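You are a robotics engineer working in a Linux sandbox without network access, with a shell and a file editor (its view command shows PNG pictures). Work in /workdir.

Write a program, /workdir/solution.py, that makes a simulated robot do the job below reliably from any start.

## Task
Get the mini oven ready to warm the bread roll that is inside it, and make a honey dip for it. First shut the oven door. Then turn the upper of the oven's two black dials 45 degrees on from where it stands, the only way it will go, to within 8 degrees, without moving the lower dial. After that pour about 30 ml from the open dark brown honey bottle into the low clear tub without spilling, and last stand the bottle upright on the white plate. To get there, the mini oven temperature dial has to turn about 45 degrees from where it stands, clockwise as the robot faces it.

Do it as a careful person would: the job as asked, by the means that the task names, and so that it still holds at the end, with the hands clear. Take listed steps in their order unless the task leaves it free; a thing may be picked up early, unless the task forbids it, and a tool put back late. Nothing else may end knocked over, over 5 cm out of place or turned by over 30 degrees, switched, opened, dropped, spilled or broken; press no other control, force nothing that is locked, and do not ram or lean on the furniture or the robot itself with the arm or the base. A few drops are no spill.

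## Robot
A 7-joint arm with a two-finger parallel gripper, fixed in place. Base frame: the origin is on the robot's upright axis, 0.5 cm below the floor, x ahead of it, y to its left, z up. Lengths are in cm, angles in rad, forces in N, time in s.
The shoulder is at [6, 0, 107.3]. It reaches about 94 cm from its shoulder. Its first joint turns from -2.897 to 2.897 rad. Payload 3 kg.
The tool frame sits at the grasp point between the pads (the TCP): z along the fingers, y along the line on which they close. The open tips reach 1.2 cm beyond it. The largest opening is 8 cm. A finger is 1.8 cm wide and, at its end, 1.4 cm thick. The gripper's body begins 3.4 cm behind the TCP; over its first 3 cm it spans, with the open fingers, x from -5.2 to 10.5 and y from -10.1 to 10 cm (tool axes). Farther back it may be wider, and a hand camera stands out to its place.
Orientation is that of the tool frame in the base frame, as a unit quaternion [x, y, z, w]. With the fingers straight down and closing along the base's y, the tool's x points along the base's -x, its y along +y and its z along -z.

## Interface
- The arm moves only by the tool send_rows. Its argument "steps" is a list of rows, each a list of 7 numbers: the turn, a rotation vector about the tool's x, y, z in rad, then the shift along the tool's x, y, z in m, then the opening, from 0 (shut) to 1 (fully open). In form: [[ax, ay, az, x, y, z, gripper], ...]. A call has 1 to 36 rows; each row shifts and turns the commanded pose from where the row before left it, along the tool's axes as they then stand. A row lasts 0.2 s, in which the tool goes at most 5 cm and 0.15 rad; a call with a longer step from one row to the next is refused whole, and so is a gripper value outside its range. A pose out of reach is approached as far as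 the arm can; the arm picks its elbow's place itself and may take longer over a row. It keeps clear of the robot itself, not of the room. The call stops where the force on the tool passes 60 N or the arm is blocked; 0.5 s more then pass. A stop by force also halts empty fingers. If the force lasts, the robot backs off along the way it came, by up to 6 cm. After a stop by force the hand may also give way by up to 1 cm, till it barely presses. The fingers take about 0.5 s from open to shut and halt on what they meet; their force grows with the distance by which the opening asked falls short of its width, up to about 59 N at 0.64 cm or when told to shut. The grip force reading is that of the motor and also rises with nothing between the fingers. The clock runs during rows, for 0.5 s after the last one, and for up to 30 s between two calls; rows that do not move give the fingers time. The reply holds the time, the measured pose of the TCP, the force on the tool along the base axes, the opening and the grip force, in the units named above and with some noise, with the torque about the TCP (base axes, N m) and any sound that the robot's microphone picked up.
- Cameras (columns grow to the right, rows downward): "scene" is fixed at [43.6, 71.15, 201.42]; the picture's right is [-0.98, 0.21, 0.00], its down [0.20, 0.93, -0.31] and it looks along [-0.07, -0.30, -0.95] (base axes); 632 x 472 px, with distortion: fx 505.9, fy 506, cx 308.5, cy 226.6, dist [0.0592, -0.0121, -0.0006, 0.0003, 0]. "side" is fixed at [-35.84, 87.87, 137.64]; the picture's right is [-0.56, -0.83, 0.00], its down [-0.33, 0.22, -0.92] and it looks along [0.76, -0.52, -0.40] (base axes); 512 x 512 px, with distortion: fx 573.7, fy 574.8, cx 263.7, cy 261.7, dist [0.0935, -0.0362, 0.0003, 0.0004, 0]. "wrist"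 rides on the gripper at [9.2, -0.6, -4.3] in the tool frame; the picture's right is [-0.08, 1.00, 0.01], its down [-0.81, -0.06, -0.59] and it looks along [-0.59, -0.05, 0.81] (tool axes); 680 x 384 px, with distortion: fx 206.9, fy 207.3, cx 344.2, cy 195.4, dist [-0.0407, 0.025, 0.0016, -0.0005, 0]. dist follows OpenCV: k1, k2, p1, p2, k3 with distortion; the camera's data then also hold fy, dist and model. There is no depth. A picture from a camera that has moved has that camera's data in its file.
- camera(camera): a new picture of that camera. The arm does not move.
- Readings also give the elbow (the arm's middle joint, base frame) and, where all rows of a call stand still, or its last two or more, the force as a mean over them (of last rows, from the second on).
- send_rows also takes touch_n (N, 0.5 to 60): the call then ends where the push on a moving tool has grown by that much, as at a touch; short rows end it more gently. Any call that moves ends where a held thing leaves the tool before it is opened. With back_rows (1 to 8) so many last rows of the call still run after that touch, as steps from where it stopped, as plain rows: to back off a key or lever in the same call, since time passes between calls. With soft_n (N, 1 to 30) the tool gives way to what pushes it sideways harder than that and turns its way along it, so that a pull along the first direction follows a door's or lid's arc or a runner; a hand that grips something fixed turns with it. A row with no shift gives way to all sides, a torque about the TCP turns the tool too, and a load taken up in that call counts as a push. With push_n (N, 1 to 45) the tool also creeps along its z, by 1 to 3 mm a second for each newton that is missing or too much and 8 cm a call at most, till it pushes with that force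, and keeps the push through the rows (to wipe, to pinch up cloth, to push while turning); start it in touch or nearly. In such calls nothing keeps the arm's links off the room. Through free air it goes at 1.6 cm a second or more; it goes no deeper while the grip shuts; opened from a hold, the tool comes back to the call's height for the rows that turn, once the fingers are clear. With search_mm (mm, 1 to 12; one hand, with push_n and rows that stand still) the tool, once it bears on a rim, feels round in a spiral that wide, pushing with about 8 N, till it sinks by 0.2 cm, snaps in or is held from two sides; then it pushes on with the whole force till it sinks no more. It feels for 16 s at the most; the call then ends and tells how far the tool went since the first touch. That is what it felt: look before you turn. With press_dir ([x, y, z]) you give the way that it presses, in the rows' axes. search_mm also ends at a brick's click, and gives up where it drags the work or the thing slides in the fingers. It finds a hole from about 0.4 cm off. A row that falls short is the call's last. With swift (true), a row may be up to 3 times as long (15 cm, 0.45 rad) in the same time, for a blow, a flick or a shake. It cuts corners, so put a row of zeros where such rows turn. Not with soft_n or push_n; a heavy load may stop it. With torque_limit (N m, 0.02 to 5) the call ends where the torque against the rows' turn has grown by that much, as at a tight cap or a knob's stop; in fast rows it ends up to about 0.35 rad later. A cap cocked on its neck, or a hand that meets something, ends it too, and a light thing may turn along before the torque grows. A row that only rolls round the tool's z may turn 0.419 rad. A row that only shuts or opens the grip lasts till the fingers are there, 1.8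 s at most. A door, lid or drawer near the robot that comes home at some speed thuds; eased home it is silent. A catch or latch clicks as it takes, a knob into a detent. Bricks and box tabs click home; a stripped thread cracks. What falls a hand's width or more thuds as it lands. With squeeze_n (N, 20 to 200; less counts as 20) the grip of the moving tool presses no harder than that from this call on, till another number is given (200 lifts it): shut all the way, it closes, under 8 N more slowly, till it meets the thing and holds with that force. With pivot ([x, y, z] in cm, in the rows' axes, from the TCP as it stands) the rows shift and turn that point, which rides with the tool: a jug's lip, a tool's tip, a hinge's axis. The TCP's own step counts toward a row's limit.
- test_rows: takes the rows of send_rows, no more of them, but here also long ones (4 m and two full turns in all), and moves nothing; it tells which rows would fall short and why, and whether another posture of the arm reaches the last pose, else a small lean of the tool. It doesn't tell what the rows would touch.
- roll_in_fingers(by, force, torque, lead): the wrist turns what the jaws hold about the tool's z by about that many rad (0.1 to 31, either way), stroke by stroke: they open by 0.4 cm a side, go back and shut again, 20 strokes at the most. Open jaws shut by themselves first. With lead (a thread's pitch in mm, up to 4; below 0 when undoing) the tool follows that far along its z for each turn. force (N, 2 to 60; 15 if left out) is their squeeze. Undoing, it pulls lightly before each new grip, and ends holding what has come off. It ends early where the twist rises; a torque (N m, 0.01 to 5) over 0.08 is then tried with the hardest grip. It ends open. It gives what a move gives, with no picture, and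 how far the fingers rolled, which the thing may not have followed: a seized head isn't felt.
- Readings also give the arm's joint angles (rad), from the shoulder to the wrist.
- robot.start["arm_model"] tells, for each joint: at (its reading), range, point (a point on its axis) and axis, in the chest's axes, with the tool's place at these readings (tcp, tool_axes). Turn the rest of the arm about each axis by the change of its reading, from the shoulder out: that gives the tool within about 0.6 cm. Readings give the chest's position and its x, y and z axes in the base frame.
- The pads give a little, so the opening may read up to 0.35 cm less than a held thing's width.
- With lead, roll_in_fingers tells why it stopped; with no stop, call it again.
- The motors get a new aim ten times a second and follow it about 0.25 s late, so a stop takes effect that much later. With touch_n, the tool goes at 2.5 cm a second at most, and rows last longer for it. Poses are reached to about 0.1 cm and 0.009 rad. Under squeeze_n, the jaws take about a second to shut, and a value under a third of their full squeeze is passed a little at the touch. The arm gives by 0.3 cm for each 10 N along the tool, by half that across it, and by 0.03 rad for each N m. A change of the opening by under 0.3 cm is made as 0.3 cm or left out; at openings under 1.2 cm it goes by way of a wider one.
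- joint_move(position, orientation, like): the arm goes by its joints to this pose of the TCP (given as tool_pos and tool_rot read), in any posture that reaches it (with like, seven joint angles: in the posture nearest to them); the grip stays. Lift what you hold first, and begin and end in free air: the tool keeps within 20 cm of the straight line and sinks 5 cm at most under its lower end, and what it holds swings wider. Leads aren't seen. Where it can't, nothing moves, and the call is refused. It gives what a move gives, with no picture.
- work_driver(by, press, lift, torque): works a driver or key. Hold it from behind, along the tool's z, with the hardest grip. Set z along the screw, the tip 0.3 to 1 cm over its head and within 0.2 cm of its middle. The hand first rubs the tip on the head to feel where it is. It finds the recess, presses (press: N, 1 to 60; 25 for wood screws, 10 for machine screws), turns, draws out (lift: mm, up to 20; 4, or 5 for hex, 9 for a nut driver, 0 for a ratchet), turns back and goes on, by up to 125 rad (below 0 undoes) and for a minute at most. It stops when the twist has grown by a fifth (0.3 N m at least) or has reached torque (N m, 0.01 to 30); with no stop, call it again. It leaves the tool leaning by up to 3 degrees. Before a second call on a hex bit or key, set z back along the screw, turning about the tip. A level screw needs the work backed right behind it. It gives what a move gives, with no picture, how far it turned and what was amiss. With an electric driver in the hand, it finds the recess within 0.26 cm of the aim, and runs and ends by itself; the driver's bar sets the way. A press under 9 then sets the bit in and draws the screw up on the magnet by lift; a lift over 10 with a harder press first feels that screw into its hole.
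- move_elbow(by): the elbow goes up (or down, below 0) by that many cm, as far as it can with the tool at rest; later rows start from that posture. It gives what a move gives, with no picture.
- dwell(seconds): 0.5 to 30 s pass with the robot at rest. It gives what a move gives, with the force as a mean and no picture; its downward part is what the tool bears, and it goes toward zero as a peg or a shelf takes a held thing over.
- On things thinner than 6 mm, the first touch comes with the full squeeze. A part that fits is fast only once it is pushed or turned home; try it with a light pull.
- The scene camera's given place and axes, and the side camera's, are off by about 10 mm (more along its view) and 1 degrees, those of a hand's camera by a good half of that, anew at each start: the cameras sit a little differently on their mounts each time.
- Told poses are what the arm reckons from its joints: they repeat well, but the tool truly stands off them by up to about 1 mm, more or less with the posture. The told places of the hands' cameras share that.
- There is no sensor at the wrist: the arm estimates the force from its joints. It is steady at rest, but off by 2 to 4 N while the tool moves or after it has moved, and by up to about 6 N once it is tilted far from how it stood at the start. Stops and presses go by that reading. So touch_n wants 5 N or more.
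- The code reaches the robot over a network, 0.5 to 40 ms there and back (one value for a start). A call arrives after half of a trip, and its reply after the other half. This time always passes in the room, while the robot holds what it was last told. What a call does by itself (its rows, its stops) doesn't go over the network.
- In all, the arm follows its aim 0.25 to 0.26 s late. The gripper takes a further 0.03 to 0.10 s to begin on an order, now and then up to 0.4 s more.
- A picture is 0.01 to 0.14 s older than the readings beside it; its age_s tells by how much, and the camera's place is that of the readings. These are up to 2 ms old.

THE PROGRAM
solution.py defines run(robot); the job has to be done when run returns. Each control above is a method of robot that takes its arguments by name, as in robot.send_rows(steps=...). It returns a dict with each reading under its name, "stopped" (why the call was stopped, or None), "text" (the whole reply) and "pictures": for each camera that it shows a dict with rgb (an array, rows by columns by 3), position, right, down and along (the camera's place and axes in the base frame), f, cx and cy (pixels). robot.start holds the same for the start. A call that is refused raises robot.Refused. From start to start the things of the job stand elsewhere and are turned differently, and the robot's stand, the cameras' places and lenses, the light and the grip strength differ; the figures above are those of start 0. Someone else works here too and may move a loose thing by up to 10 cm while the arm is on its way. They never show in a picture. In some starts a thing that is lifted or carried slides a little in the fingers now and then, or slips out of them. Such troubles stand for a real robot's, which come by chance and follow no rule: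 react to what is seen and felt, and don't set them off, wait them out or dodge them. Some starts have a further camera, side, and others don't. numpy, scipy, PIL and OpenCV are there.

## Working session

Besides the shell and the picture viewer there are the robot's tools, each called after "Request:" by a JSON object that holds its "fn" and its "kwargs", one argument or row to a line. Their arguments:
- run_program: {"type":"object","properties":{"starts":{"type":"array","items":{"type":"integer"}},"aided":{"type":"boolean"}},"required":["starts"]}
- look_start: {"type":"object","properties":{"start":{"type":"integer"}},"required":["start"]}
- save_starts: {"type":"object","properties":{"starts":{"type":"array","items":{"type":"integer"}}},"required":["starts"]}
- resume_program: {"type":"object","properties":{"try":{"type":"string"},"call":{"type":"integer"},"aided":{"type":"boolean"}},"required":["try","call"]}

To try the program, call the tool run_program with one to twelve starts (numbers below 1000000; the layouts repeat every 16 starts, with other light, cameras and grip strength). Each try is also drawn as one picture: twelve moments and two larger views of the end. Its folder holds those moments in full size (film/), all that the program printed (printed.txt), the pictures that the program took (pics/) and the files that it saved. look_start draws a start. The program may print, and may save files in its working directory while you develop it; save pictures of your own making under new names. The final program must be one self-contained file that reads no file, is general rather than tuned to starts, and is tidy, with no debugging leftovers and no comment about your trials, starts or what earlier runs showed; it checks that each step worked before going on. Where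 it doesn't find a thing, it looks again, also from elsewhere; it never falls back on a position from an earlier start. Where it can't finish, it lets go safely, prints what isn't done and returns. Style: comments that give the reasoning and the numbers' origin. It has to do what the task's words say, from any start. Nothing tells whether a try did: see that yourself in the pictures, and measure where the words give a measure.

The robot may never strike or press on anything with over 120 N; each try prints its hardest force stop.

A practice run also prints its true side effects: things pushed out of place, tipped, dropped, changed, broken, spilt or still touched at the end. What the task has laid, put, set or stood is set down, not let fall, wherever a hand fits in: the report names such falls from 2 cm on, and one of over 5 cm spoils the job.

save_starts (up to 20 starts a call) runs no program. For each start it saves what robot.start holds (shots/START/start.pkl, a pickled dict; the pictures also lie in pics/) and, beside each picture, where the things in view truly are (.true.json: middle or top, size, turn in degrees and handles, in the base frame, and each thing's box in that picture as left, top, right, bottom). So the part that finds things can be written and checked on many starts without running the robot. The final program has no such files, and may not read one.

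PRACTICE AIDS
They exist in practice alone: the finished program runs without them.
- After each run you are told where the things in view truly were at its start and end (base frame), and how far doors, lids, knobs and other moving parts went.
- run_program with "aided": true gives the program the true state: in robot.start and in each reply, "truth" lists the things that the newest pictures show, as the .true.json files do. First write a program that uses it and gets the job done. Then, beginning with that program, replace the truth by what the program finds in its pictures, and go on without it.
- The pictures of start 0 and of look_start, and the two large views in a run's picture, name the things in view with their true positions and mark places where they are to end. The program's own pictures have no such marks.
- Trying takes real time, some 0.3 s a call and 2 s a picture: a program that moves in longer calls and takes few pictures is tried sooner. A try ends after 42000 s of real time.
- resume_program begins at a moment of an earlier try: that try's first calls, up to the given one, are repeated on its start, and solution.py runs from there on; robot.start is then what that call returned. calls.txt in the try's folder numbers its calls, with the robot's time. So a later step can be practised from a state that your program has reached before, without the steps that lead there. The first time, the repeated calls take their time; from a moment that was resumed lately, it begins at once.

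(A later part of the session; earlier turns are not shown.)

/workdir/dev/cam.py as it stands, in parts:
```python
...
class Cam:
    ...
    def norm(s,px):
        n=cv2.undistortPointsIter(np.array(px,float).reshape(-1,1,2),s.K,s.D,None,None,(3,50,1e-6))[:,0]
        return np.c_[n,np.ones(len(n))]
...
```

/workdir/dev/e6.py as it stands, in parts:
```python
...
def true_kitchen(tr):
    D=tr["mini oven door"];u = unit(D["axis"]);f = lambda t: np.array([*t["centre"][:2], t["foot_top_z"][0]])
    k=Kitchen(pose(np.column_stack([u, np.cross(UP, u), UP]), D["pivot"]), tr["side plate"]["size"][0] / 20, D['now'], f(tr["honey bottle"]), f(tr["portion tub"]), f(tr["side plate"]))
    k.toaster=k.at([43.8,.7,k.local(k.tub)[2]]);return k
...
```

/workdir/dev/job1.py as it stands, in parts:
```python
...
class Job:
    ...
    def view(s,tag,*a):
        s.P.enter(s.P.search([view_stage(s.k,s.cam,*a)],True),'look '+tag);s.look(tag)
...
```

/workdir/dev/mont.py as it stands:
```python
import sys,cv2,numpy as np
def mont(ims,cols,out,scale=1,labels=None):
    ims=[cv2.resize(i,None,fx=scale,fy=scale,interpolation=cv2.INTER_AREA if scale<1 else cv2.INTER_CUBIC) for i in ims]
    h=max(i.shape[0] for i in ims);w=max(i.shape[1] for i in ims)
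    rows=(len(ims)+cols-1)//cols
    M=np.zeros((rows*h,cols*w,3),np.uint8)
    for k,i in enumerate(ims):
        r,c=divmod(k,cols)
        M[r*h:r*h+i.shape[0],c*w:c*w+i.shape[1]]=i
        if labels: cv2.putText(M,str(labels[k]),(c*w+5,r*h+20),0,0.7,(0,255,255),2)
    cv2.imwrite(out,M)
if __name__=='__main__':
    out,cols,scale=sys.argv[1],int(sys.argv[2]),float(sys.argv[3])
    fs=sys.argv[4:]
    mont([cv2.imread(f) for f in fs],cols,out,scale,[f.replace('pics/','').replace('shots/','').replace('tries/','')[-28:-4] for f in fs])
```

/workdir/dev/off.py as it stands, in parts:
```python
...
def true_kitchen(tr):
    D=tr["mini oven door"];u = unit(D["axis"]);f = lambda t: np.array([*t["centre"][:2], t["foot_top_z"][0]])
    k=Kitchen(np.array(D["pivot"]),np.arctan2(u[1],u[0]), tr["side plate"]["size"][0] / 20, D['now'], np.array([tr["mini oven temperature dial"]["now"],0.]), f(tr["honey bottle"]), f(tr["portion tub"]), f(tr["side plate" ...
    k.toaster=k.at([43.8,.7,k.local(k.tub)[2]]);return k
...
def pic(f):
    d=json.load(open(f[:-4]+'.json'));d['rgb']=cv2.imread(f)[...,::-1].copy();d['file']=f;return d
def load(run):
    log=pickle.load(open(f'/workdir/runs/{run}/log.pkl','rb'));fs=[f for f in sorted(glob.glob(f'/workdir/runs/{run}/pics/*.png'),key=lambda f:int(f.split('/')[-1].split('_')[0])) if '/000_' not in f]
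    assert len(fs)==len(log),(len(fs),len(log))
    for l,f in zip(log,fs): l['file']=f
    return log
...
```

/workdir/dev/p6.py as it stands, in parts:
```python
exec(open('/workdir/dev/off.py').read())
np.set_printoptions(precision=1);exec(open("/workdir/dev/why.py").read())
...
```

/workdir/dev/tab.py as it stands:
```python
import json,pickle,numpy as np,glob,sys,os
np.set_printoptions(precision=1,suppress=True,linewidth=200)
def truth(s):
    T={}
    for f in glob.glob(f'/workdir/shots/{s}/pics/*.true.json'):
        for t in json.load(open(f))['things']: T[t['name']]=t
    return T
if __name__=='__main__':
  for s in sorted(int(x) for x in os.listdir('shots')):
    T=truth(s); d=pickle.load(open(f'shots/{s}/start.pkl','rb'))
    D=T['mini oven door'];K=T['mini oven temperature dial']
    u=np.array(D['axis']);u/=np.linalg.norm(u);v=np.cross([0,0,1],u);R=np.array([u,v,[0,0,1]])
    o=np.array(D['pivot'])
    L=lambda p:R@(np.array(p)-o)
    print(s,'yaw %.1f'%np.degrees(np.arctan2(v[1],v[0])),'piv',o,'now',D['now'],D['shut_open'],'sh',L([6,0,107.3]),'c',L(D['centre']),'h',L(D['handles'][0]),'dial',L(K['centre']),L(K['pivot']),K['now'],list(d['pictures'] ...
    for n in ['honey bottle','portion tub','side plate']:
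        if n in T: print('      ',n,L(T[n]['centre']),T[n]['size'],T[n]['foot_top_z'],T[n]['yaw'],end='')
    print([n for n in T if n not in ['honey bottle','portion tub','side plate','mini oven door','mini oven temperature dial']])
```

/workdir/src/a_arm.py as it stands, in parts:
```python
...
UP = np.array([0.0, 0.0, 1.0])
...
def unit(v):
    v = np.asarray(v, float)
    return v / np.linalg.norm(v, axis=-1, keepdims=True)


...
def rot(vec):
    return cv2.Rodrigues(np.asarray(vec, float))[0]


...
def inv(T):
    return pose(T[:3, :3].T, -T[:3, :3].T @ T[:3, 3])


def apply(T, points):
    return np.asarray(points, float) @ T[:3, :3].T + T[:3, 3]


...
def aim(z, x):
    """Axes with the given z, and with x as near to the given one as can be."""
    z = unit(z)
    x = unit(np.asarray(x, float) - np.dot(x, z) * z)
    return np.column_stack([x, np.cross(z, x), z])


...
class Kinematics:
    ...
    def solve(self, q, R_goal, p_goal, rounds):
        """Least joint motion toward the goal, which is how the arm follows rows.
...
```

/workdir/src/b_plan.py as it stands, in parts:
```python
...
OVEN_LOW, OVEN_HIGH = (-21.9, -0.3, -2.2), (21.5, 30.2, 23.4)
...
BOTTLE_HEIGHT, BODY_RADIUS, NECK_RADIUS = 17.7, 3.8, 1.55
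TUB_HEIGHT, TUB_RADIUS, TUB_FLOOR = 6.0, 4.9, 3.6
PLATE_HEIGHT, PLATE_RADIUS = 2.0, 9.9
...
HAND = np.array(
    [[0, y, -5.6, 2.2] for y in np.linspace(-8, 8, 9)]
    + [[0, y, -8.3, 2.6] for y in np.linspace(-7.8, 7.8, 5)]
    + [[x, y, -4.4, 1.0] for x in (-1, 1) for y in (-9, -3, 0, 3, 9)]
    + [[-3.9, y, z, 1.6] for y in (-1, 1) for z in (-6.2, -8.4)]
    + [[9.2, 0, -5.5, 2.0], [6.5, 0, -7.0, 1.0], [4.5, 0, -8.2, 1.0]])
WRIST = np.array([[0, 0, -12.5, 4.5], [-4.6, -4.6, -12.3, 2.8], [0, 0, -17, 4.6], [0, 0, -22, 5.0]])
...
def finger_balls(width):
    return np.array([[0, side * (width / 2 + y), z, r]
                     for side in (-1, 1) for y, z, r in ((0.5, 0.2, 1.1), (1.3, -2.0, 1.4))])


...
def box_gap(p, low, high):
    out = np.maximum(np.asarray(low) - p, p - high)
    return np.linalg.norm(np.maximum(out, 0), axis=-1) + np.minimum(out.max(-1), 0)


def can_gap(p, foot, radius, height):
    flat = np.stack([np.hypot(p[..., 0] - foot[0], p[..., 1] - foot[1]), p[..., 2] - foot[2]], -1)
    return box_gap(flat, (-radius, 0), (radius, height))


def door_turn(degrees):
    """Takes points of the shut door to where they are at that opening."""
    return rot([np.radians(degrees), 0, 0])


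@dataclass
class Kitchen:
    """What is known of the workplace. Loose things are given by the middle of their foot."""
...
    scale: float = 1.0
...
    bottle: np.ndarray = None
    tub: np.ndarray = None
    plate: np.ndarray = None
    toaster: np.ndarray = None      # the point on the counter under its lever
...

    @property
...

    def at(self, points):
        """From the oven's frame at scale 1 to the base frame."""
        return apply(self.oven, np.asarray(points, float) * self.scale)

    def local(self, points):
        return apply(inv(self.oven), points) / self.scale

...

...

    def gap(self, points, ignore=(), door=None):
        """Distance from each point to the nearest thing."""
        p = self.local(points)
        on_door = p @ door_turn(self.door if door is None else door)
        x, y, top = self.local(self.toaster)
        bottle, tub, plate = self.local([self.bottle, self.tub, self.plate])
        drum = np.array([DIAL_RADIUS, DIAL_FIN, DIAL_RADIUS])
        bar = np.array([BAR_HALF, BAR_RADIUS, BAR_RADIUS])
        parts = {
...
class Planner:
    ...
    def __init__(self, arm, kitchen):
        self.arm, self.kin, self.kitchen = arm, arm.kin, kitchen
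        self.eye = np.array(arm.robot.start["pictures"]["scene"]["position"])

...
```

View /workdir/viz/a.png

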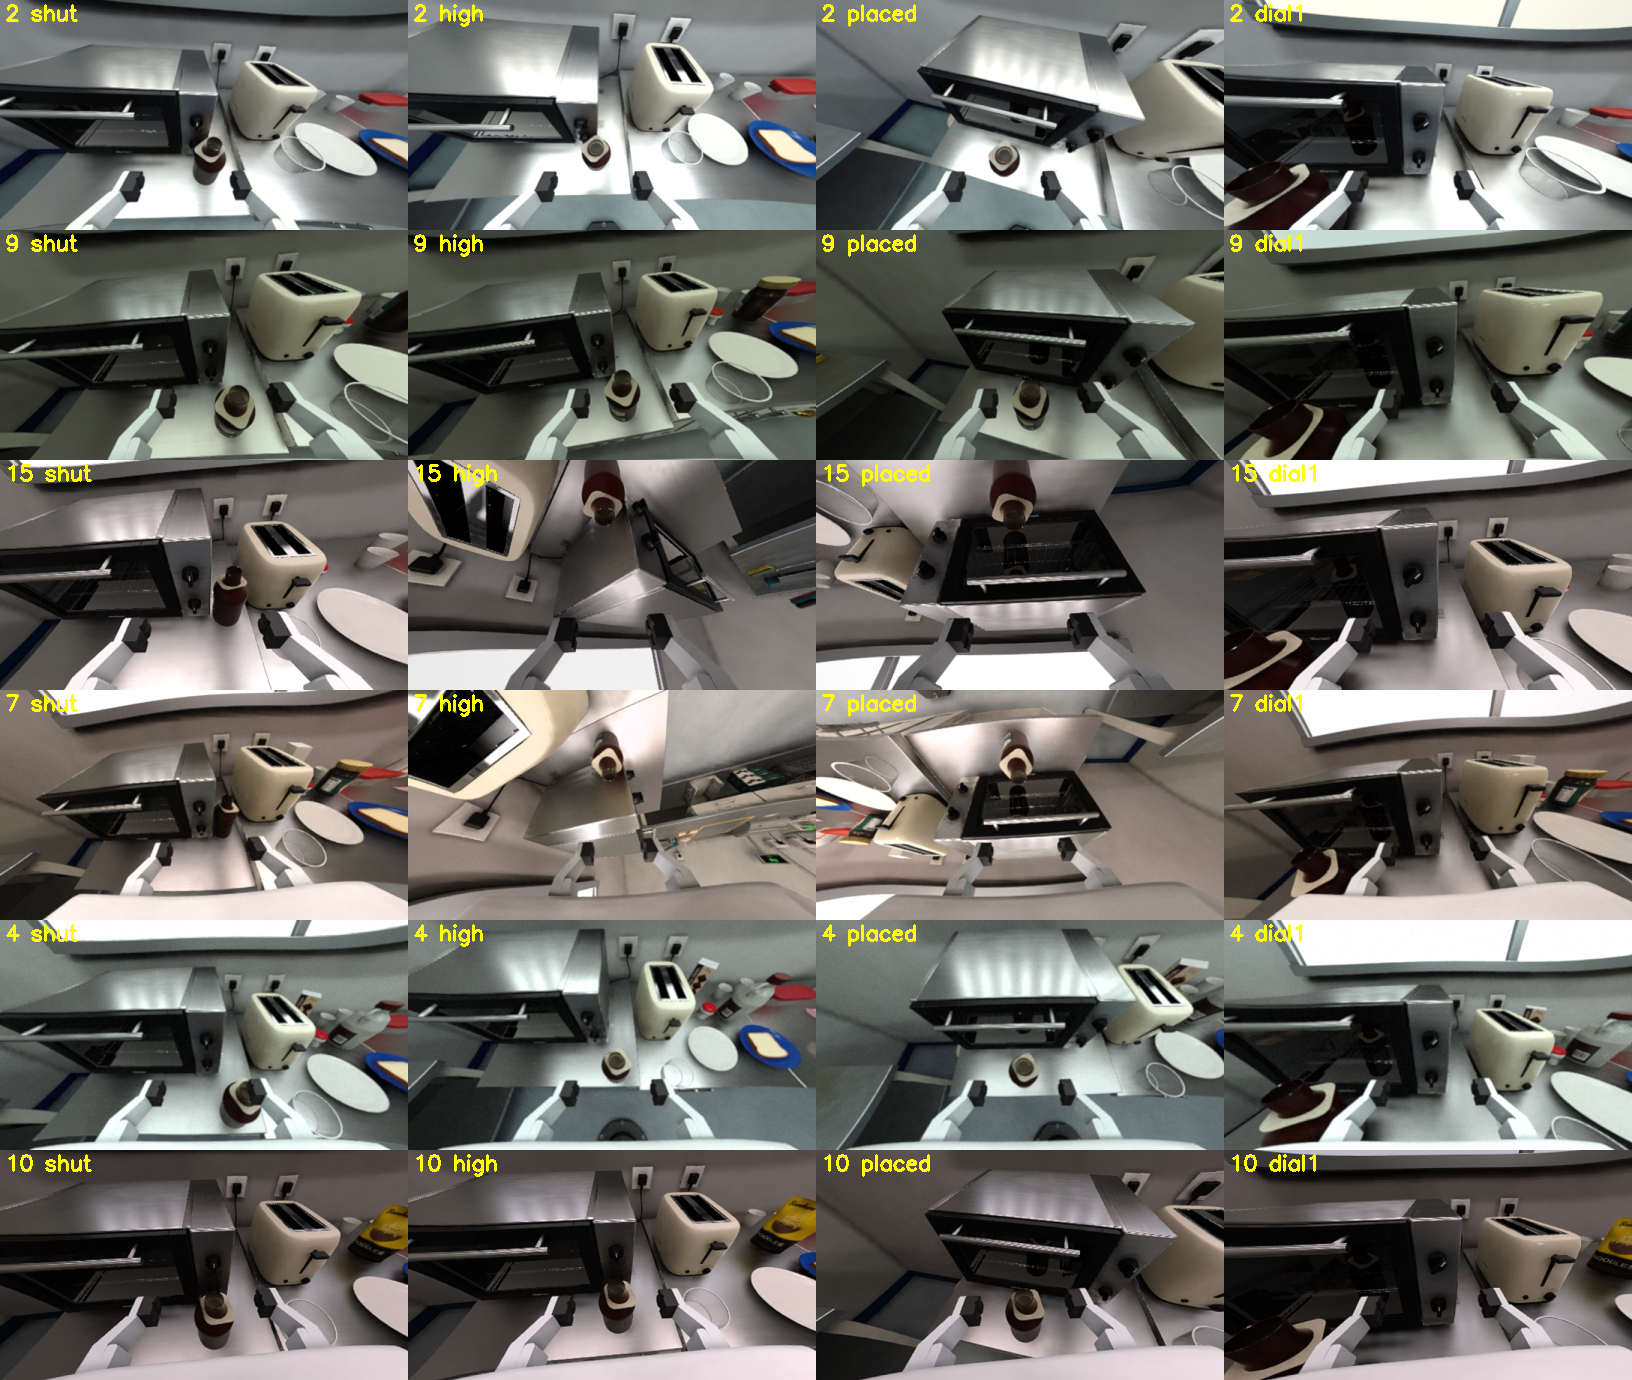

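```bash
cd /workdir && ls src && python - <<'EOF'
s=open('src/b_plan.py').read()
a=s.index('@dataclass\nclass Kitchen');b=s.index('    def at(self')
s=s[:a]+'''@dataclass
class Kitchen:
    """What is known of the workplace. Loose things are given by the middle of their foot."""
    hinge: np.ndarray = None
    yaw: float = 0.0
    scale: float = 1.0
    door: float = 0.0               # degrees open
    dials: np.ndarray = None        # degrees clockwise, upper and lower
    bottle: np.ndarray = None
    tub: np.ndarray = None
    plate: np.ndarray = None
    toaster: np.ndarray = None      # the point on the counter under its lever
    wrist: np.ndarray = (0,) * 6    # how each camera sits off its told pose: turn and shift
    scene: np.ndarray = (0,) * 6

    @property
    def oven(self):
        return pose(rot(UP * self.yaw), self.hinge)

'''+s[b:]
open('src/b_plan.py','w').write(s)
s=open('dev/off.py').read()
s=s.replace('''k=Kitchen(pose(np.column_stack([u, np.cross(UP, u), UP]), D["pivot"]), tr["side plate"]["size"][0] / 20, D['now'], f(''','''k=Kitchen(np.array(D["pivot"]),np.arctan2(u[1],u[0]), tr["side plate"]["size"][0] / 20, D['now'], np.array([tr["mini oven temperature dial"]["now"],0.]), f(''')
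open('dev/off.py','w').write(s)
EOF
cat > src/c1_vision.py <<'EOF'


# ---------------------------------------------------------------- seeing

# Things are found by laying their outlines over the pictures. An outline has a row for each
# of its points: the point, the direction in which the line runs, and what is to be seen there.
HIDDEN, EDGE, DARK_LEFT, BRIGHT_LINE, DARK_LINE = range(5)


def hides(centres, radii, eye, points):
    """Which of the points lie behind any of the balls, seen from the eye."""
    along = (centres - eye) @ unit(points - eye).T
    aside = ((centres - eye) ** 2).sum(-1)[..., None] - along ** 2
    return ((aside < radii[:, None] ** 2) & (along > 3)).any(-2)


def sample(image, pixels):
    flat = pixels.reshape(-1, 2)
    rows = np.resize(flat, (len(flat) // 1000 + 1, 1000, 2)).astype(np.float32)
    values = cv2.remap(image, rows, None, cv2.INTER_LINEAR, borderMode=cv2.BORDER_REPLICATE)
    return values.reshape(-1, image.shape[2])[:len(flat)].reshape(*pixels.shape[:-1], -1)


class Picture:
    def __init__(self, camera, data, arm_balls):
        self.camera, self.arm_balls = camera, arm_balls
        self.told = pose(aim(data["along"], data["right"]), data["position"])
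        self.focal, self.centre = np.array([data["f"], data.get("fy", data["f"])]), np.array([data["cx"], data["cy"]])
        self.distortion = data.get("dist", [0] * 5)
        self.rgb = cv2.GaussianBlur(np.asarray(data["rgb"], np.float32), (0, 0), 0.6)
        self.size = np.array(self.rgb.shape[1::-1])

    def pose(self, k):
        off = getattr(k, self.camera)
        return self.told @ pose(rot(off[:3]), off[3:])

    def eye(self, k):
        return self.pose(k)[:3, 3]

    def project(self, k, points):
        """Pixels, and which of them lie in the picture."""
        x, y, z = np.moveaxis(apply(inv(self.pose(k)), points), -1, 0)
        x, y = x / np.maximum(z, 1), y / np.maximum(z, 1)
        k1, k2, p1, p2, k3 = self.distortion
        widest = 1.2 * ((self.size / 2 / self.focal) ** 2).sum()     # the lens model ends near the corners
        r2 = np.minimum(x * x + y * y, widest)
        radial = 1 + r2 * (k1 + r2 * (k2 + r2 * k3)) + 2 * (p1 * y + p2 * x) * (r2 < widest)
        pixels = np.stack([x * radial + p2 * r2, y * radial + p1 * r2], -1) * self.focal + self.centre
        return pixels, (z > 1) & ((pixels > 2) & (pixels < self.size - 3)).all(-1)

    def grain(self, blur):
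        """The direction of the edges around each pixel, as the cosine and sine of twice its angle.
        Its length is near 1 by a lone edge, however faint, and near 0 in clutter or on a blank."""
        shade = np.log(self.rgb + 20)
        gx, gy = (cv2.Sobel(shade, -1, *order, scale=1 / 8) for order in ((1, 0), (0, 1)))
        parts = np.dstack([(gy * gy - gx * gx).mean(2), (-2 * gx * gy).mean(2), (gx * gx + gy * gy).mean(2)])
        parts = cv2.GaussianBlur(parts / np.sqrt(parts[..., 2:] + 1e-4), (0, 0), blur)
        return parts[..., :2] / (parts[..., 2:] + 0.03 / (1 + blur))

    def edges(self, k, outline, reach):
        """Looks across the outline, up to reach pixels, for what should be there. Gives, for its
        points in view, their numbers, the pixels found, the normals, and how clear each is (0 to 1)."""
        points, kind = outline[:, :3], outline[:, 6].astype(int)
        pixels, inside = self.project(k, points)
        index = np.flatnonzero(inside & (kind != HIDDEN) & ~hides(*self.arm_balls, self.eye(k), points)
                               & ~k.hides(self.eye(k), points))
        pixels = pixels[index]
        along = unit(self.project(k, points[index] + 0.05 * outline[index, 3:6])[0] - pixels)
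        right = along[:, ::-1] * (-1, 1)
        steps = np.arange(-reach - 2, reach + 2.1, 0.25)
        profile = np.mean([sample(self.rgb, (pixels + a * along)[:, None] + steps[:, None] * right[:, None])
                           for a in (-1.5, 0, 1.5)], 0) if len(index) else np.empty((0, len(steps), 3))
        before, middle, after = profile[:, :-16], profile[:, 8:-8], profile[:, 16:]
        shade = np.sqrt((before + after).mean(2) / 2 + 20)
        rise = profile[:, 10:-6] - profile[:, 6:-10]
        ridge = (middle - (before + after) / 2).mean(2) / 2
        slope = np.abs(after - before).mean(2) / 8
        strength = np.choose(kind[index, None], [0, np.sqrt((rise ** 2).mean(2)), rise.mean(2),
                                                 ridge - slope, -ridge - slope])
        peak = strength >= ndimage.maximum_filter1d(strength, 7, 1, mode="constant", cval=np.inf)
        strength = np.where(peak, np.maximum(strength, 0), 0) / shade
        best = (strength * np.exp(-2 * (steps[8:-8] / reach) ** 2)).argmax(1)
        clear = np.clip(strength[np.arange(len(index)), best] / 0.5 - 0.2, 0, 1)
        return index, pixels + steps[8:-8][best, None] * right, right, clear


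def fit(k, free, outlines, pictures, reaches=(6, 4, 3)):
    """Shifts the named fields of the kitchen till the outlines lie on the pictures' edges.
    free gives, for each field, how far off it may well be."""
    first = {name: np.array(getattr(k, name), float) for name in free}
    ends = np.cumsum([value.size for value in first.values()])

    def adopt(x):
        for (name, value), part in zip(first.items(), np.split(x, ends)):
            setattr(k, name, value + part.reshape(value.shape) * free[name])

    def outline(picture):
        return np.vstack([draw(k, picture.eye(k)) for draw in outlines])

    def misses(x):
        adopt(x)
        return np.concatenate([((p.project(k, outline(p)[index, :3])[0] - pixels) * normals).sum(1)
                               for p, (index, pixels, normals, _) in zip(pictures, found)])

    x, unity = np.zeros(ends[-1]), np.eye(ends[-1])
    for reach in reaches:
        found = [p.edges(k, outline(p), reach) for p in pictures]
        clear = np.concatenate([f[3] for f in found])
        miss = misses(x)
        J = np.column_stack([(misses(x + 0.002 * e) - miss) / 0.002 for e in unity])
        step = np.zeros_like(x)
        # Edges that disagree with the rest belong to something else, and count less and less.
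        for tolerance in np.geomspace(reach, reach / 5, 12):
            weight = clear / (1 + ((miss + J @ step) / tolerance) ** 2) ** 2
            step = -np.linalg.solve(J.T * weight @ J + unity, J.T @ (weight * miss) + x)
        x = x + step
        adopt(x)


def support(k, draw, pictures):
    """The share of an outline's points in view that lie on an edge; 0 if little of it is in view."""
    hits, count = [], 0
    for p in pictures:
        outline = draw(k, p.eye(k))
        index, pixels, _, clear = p.edges(k, outline, 4)
        hits.extend(clear * (np.linalg.norm(pixels - p.project(k, outline[index, :3])[0], axis=1) < 1.3))
        count = max(count, (outline[:, 6] != HIDDEN).sum())
    return np.sum(hits) / max(len(hits), 0.6 * count)


# ---------------------------------------------------------------- outlines

def lines(corners, kind, count=8):
    """Points along the lines from corner to corner, leaving out the corners, which are round."""
    part = (np.arange(count)[:, None] + 1) / (count + 1)
    return np.vstack([np.column_stack([a + part * (b - a), np.tile([*unit(b - a), kind], (count, 1))])
                      for a, b in zip(corners, corners[1:])])


def ring(centre, axes, radius, kind, count=40):
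    """A circle about the third of the axes, anticlockwise."""
    angle = np.arange(count) * 2 * np.pi / count
    out = np.column_stack([np.cos(angle), np.sin(angle)]) @ axes[:, :2].T
    return np.column_stack([centre + radius * out, np.cross(axes[:, 2], out), np.full(count, kind)])


def drum(far, near, radius, eye, kind, count=24):
    """The silhouette of a cylinder: its far end's half circle, its two sides, and its near end's."""
    axis = unit(near - far)
    axes = aim(axis, eye - near)
    aside = np.dot(eye - near, axes[:, 0])
    cos = min(radius / aside, 1)
    ends = [ring(end, axes, radius, kind, count) for end in (far, near)]
    front = np.cos(np.arange(count) * 2 * np.pi / count) > cos
    ends[0][~front, 6], ends[1][front, 6] = HIDDEN, HIDDEN
    a, b = (radius * axes @ (cos, side * np.sqrt(1 - cos * cos), 0) for side in (1, -1))
    side_kind = kind if cos < 1 else HIDDEN
    return np.vstack([ends[0], lines([far + a, near + a], side_kind, count // 3),
                      lines([near + b, far + b], side_kind, count // 3), ends[1]])
EOF
cat > src/c2_outlines.py <<'EOF'


def tub_outline(k, eye):
    return ring(k.tub + 5.9 * k.scale * UP, np.eye(3), TUB_RADIUS * k.scale, BRIGHT_LINE)


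def plate_outline(k, eye):
    return ring(k.plate + 1.85 * k.scale * UP, np.eye(3), PLATE_RADIUS * k.scale, EDGE)


def bottle_outline(k, eye):
    foot, shoulder, collar, lip = k.bottle + np.outer((0.3, 11.9, 15.3, BOTTLE_HEIGHT), UP) * k.scale
    return np.vstack([drum(foot, shoulder, 3.75 * k.scale, eye, EDGE),
                      drum(collar, lip, NECK_RADIUS * k.scale, eye, EDGE, 12)])
EOF
python - <<'EOF'
s=open('/workdir/src/b_plan.py').read()
s=s.replace('''    def gap(self, points''','''    def hides(self, eye, points):
        """Which of the points lie behind the oven, the toaster or the bottle, seen from the eye."""
        p = self.local(points + np.geomspace(1, 25, 12)[:, None, None] * unit(eye - points))
        gap = box_gap(p, OVEN_LOW, OVEN_HIGH)
        if self.toaster is not None:
            gap = np.minimum(gap, box_gap(p - self.local(self.toaster), (-8.5, 4, 0), (8.5, 30, 19.5)))
        if self.bottle is not None:
            gap = np.minimum(gap, can_gap(p, self.local(self.bottle), BODY_RADIUS, 12))
        return (gap < -0.4).any(0)

    def gap(self, points''')
open('/workdir/src/b_plan.py','w').write(s)
EOF
cat >> dev/off.py <<'EOF'
RUNS=['010_start1','010_start3','010_start7']+['011_start%d'%i for i in (2,4,5,6,8,9,10,11,13,14,15)]
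def Pic(l):
    b=np.vstack([WRIST,HAND,finger_balls(l['width'])]);p=Picture(l['cam'],pic(l['file']),(apply(l['tool'],b[:,:3]),b[:,3]));p.tool=l['tool'];p.width=l['width'];p.tag=l['tag'];return p
def first(log,tag,cam='wrist'):
    return next((l for l in log if l['tag']==tag and l['cam']==cam),None)
def draw(k,p,outlines,z=2,reach=3,gamma=.7):
    im=cv2.resize((255*(p.rgb[...,::-1]/255)**gamma).astype(np.uint8),None,fx=z,fy=z,interpolation=cv2.INTER_CUBIC)
    for o in outlines:
        O=o(k,p.eye(k));i,px,n,c=p.edges(k,O,reach);m=p.project(k,O[i,:3])[0]
        for a,b,w in zip(m,px,c): cv2.circle(im,tuple(((a+.5)*z-.5).round().astype(int).tolist()),1,(0,255,0) if w>.4 and np.linalg.norm(a-b)<1.3 else (0,0,255),-1)
    return im
EOF
cat > dev/v1.py <<'EOF'
exec(open('/workdir/dev/off.py').read())
out={}
for run in RUNS:
    log=load(run);k=true_kitchen(log[1]['truth'])
    ps=[Pic(l) for l in (first(log,t) for t in ('top','tub','front','shut','high')) if l]
    O=[tub_outline,plate_outline,bottle_outline];t=time.time()
    fit(k,dict(wrist=(.01,)*3+(.7,)*3),O,ps,(9,6,4,3))
    print(run,k.scale,np.degrees(k.wrist[:3]),k.wrist[3:],np.array([support(k,o,ps) for o in O]),round(time.time()-t,2),[log[1]['truth'][n]['size'] for n in ('portion tub','honey bottle','mini oven door')])
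    out[run]=k.wrist
pickle.dump(out,open('dev/cal.pkl','wb'))
EOF
python dev/v1.py
```

```text
a_arm.py
b_plan.py
d_ways.pyTraceback (most recent call last):
  File "/workdir/dev/v1.py", line 8, in <module>
    print(run,k.scale,np.degrees(k.wrist[:3]),k.wrist[3:],np.array([support(k,o,ps) for o in O]),round(time.time()-t,2),[log[1]['truth'][n]['size'] for n in ('portion tub','honey bottle','mini oven door')])
                                                                                                                         ~~~~~~~~~~~~~~~~~~^^^^^^^^
KeyError: 'size'
```

```bash
cd /workdir && ls src && sed -i "s/,'mini oven door')\]/)]/" dev/v1.py && python dev/v1.py
```

```text
a_arm.py
b_plan.py
c1_vision.py
c2_outlines.py
d_ways.py
010_start1 1.0 [0.47 0.29 0.01] [-0.1   0.97  0.47] [0.3  1.   0.73] 0.14 [[10.0, 9.8, 6.0], [7.8, 7.6, 17.7]]
010_start3 1.0 [-0.16 -0.16 -0.23] [0.33 0.9  0.67] [0.57 1.   0.79] 0.14 [[10.0, 9.8, 6.0], [7.8, 7.6, 17.7]]
010_start7 1.03 [-0.79  0.27  0.48] [ 0.01  0.31 -0.27] [0.6  1.   0.72] 0.13 [[10.3, 10.0, 6.2], [8.0, 7.8, 18.2]]
011_start2 1.0 [-0.21  0.54 -0.18] [-0.25 -0.47 -0.07] [0.58 0.98 0.77] 0.14 [[10.0, 9.8, 6.0], [7.8, 7.6, 17.7]]
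011_start4 1.0 [0.13 0.83 0.67] [ 0.03 -0.1  -0.43] [0.45 0.97 0.81] 0.14 [[10.0, 9.8, 6.0], [7.8, 7.6, 17.7]]
011_start5 0.975 [-0.86 -0.29  0.4 ] [ 0.07  0.4  -0.47] [0.7  1.   0.72] 0.14 [[9.8, 9.5, 5.9], [7.6, 7.4, 17.3]]
011_start6 0.975 [-0.39  0.06  0.1 ] [ 0.78 -0.15  1.26] [0.68 0.95 0.74] 0.14 [[9.7, 9.5, 5.9], [7.6, 7.4, 17.2]]
011_start8 0.975 [-0.3   0.28 -0.07] [0.05 0.07 1.  ] [0.69 0.98 0.75] 0.14 [[9.8, 9.5, 5.9], [7.6, 7.4, 17.3]]
011_start9 1.0 [-0.34 -0.46  0.41] [-0.82  0.03  0.15] [0.56 0.99 0.73] 0.14 [[10.0, 9.8, 6.0], [7.8, 7.6, 17.7]]
011_start10 0.985 [-0.2  -0.01  0.14] [ 0.04  0.16 -0.6 ] [0.67 1.   0.74] 0.14 [[9.8, 9.6, 5.9], [7.7, 7.5, 17.4]]
011_start11 0.97 [ 0.36 -0.06  0.15] [-0.07 -0.33  0.93] [0.39 0.98 0.71] 0.11 [[9.7, 9.5, 5.9], [7.6, 7.4, 17.2]]
011_start13 1.02 [-0.32 -0.05  0.61] [ 0.11  0.57 -1.17] [0.64 0.98 0.74] 0.14 [[10.2, 9.9, 6.2], [8.0, 7.8, 18.1]]
011_start14 0.9800000000000001 [-0.25 -0.77 -0.08] [-0.01 -0.23  0.68] [0.42 0.98 0.78] 0.14 [[9.8, 9.6, 5.9], [7.6, 7.5, 17.3]]
011_start15 0.985 [-0.15  0.34 -0.16] [0.66 0.2  0.89] [0.62 0.98 0.74] 0.13 [[9.8, 9.6, 5.9], [7.7, 7.5, 17.4]]
```

```bash
cd /workdir && cat > dev/v2.py <<'EOF'
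exec(open('/workdir/dev/off.py').read())
cal=pickle.load(open('dev/cal.pkl','rb'));ims=[]
def crop(k,p,X,O,z=3,half=55):
    im=draw(k,p,O,z);c=(p.project(k,X)[0]*z).astype(int);return cv2.getRectSubPix(im,(2*half*z,2*half*z),tuple(map(float,c)))
if __name__=='__main__':
  for run in RUNS[0:1]+RUNS[8:9]+RUNS[13:]:
    log=load(run);k=true_kitchen(log[1]['truth']);k.wrist=cal[run]
    O=[tub_outline,plate_outline,bottle_outline]
    for tag,X in (('tub',k.tub+4*UP),('front',k.tub+4*UP),('front',k.bottle+9*UP),('shut',k.bottle+12*UP)): ims.append(crop(k,Pic(first(log,tag)),X,O))
  mont(ims,4,'viz/a.png')
EOF
python dev/v2.py
```

```text
(no output)
```

View /workdir/viz/a.png

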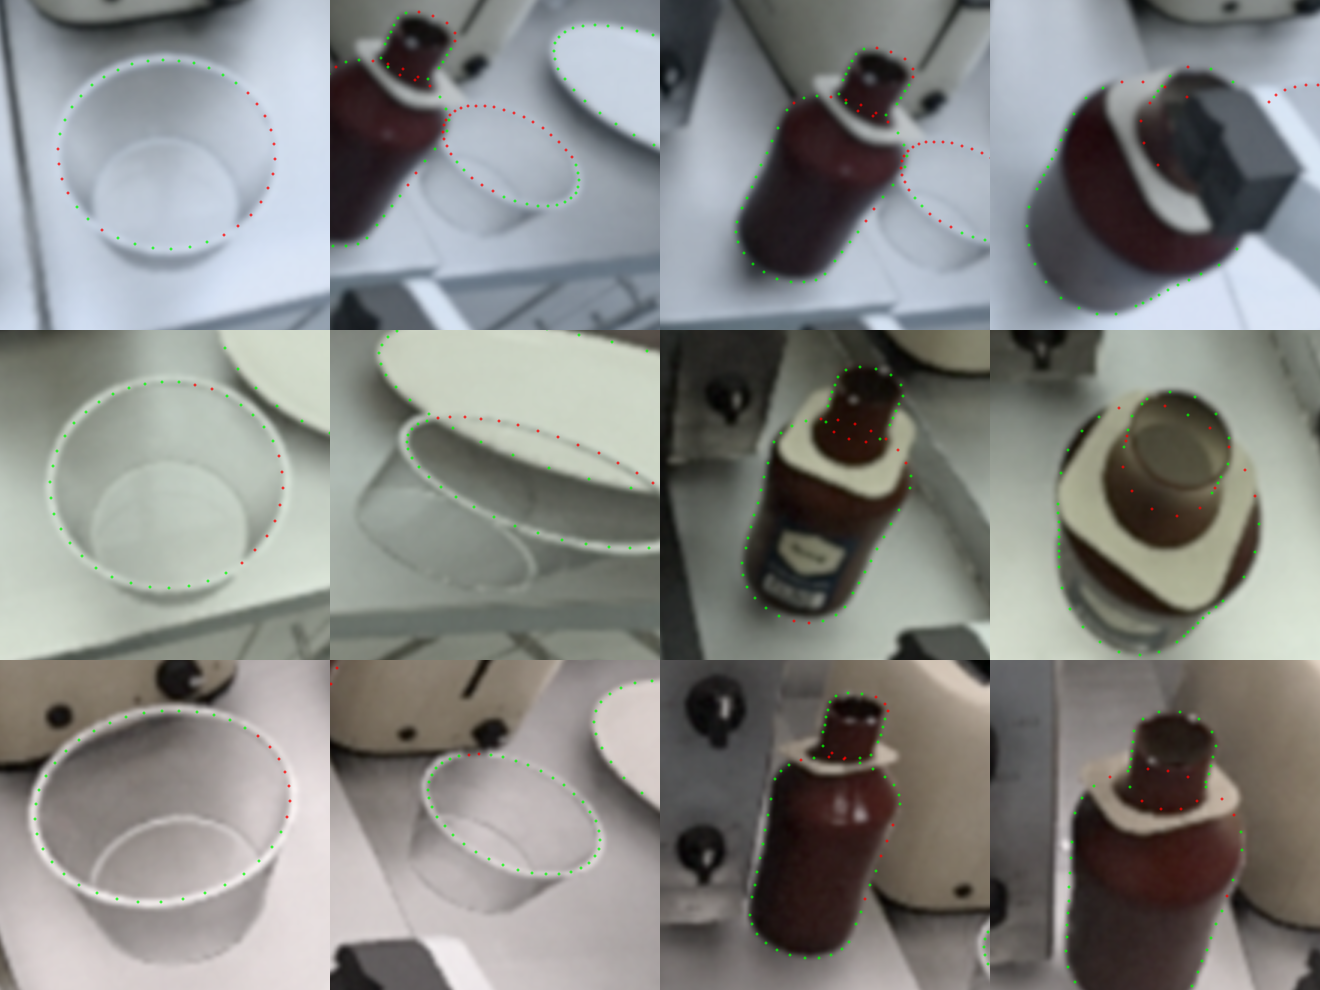

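```bash
cd /workdir && cat > dev/v3.py <<'EOF'
exec(open('/workdir/dev/off.py').read())
cal=pickle.load(open('dev/cal.pkl','rb'))
def avg(tags,to3d,xr,yr,ppc,tick=5,runs=RUNS):
    X,Y=np.meshgrid(np.arange(xr[0],xr[1],1/ppc),np.arange(yr[1],yr[0],-1/ppc));S=0;W=0
    for run in runs:
        log=load(run);k=true_kitchen(log[1]['truth']);k.wrist=cal[run]
        for t in tags:
            l=first(log,t)
            if not l: continue
            p=Pic(l);px,ok=p.project(k,to3d(k,p,X,Y));S=S+np.sqrt(sample(p.rgb,px)/255)*ok[...,None];W=W+ok[...,None]
    im=(255*S/np.maximum(W,1))[...,::-1].astype(np.uint8).copy()
    for x in np.arange(-100,100,tick):
        for y in np.arange(-100,100,tick):
            c=(int(round((x-xr[0])*ppc)),int(round((yr[1]-y)*ppc)));cv2.drawMarker(im,c,(0,0,255),0,5)
            if y==-100: cv2.putText(im,'%g'%x,(c[0]-6,12),0,.4,(0,255,255))
            if x==-100: cv2.putText(im,'%g'%y,(0,c[1]+4),0,.4,(0,255,255))
    return im
st=lambda *a:np.stack(np.broadcast_arrays(*a),-1)
if __name__=='__main__':
  ims=[avg(['front'],lambda k,p,X,Y:k.at(st(X,-.2,Y)),(-26,26),(-6,28),15),
     avg(['shut','dial0','dial1'],lambda k,p,X,Y:k.at(st(X,-1+.8*(X>14),Y)),(-26,26),(-6,28),15),
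     avg(['front','top'],lambda k,p,X,Y:k.at(st(X,0,-Y)@door_turn(88).T),(-26,26),(-30,4),15),
     avg(['front','top','shut'],lambda k,p,X,Y:k.at(st(X,Y,23.4)),(-26,26),(-2,32),15)]
  mont(ims,2,'viz/a.png')
EOF
python dev/v3.py
```

```text
(no output)
```

View /workdir/viz/a.png

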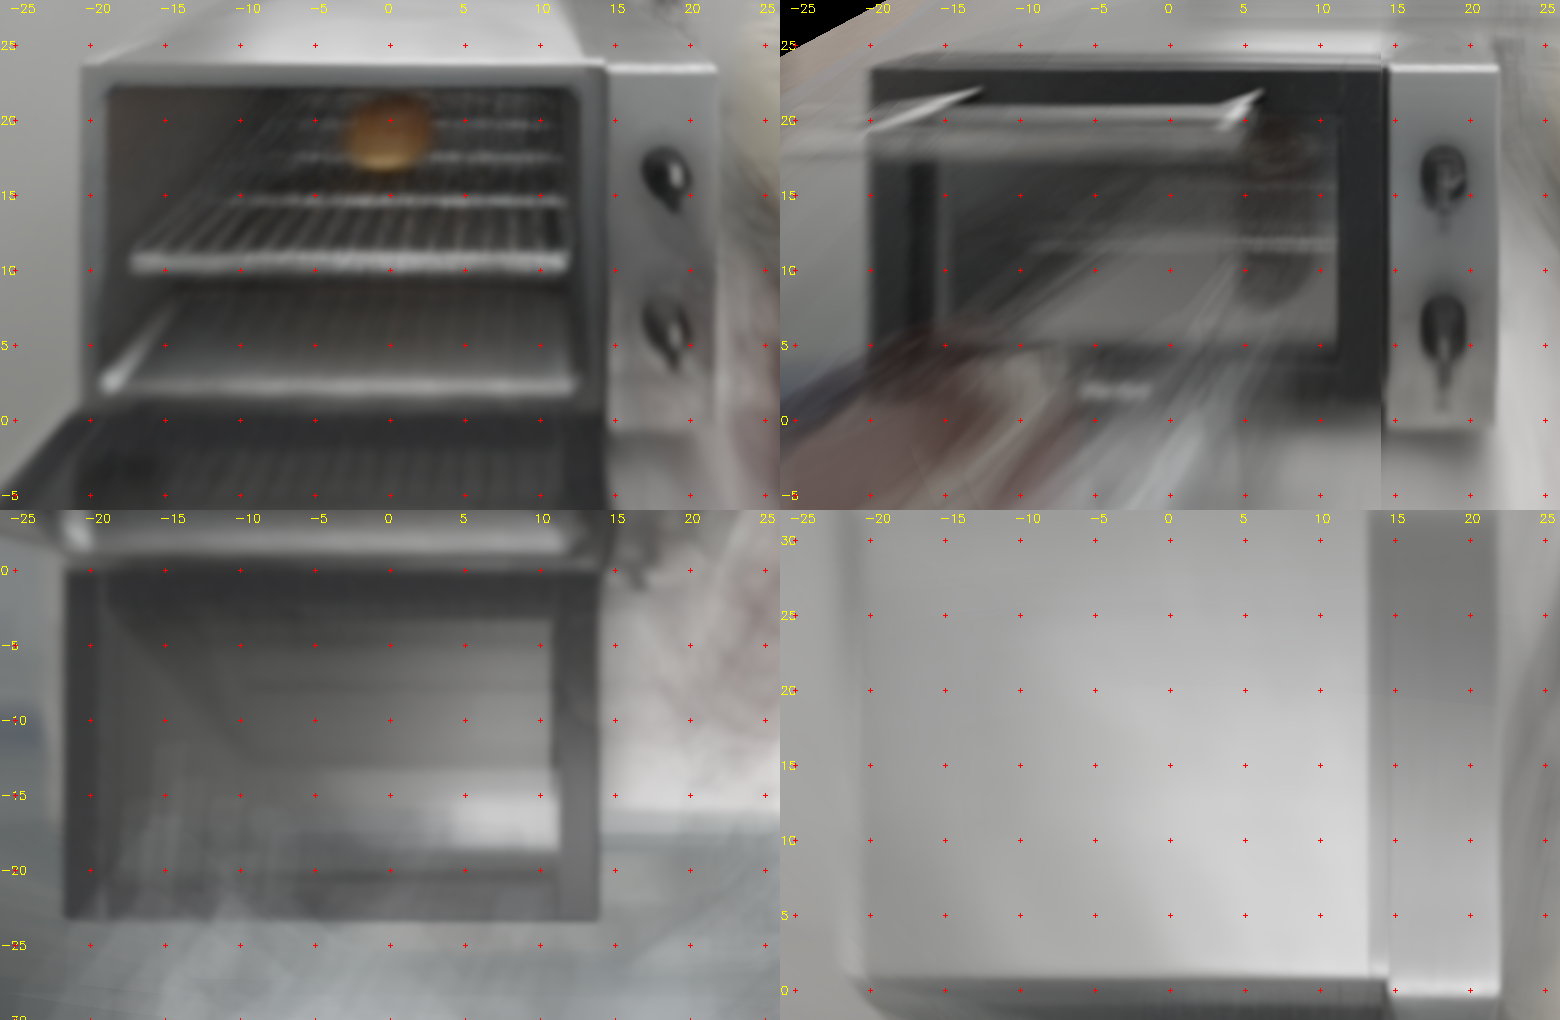

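```bash
cd /workdir && cat > dev/v4.py <<'EOF'
__name__='x';exec(open('/workdir/dev/v3.py').read())
T=lambda k,P:k.toaster+(P*k.scale)@k.oven[:3,:3].T
ims=[avg(['tub','dial0'],lambda k,p,X,Y:T(k,st(X,2.2,Y)),(-13,13),(-4,24),15,runs=['011_start15']),
     avg(['top'],lambda k,p,X,Y:T(k,st(X,Y,20.5)),(-13,13),(2,30),15,runs=['011_start15']),
     avg(['shut'],lambda k,p,X,Y:T(k,st(X,Y,20.5)),(-13,13),(2,30),15,runs=['011_start15']),
     avg(['shut'],lambda k,p,X,Y:T(k,st(X,Y,20.5)),(-13,13),(2,30),15)]
F=lambda k,p,X,Y:apply(p.tool,st(.9,X,Y))
ims+=[avg(['tub','top'],F,(-8,-1.5),(-5,2),60,1),avg(['tub','top'],F,(1.5,8),(-5,2),60,1)]
ims+=[avg(['tub','top'],lambda k,p,X,Y:apply(p.tool,st(X,s*4,Y)),(-3,3.5),(-5,2),60,1) for s in (-1,1)]
mont(ims,4,'viz/a.png')
EOF
python dev/v4.py
```

```text
(no output)
```

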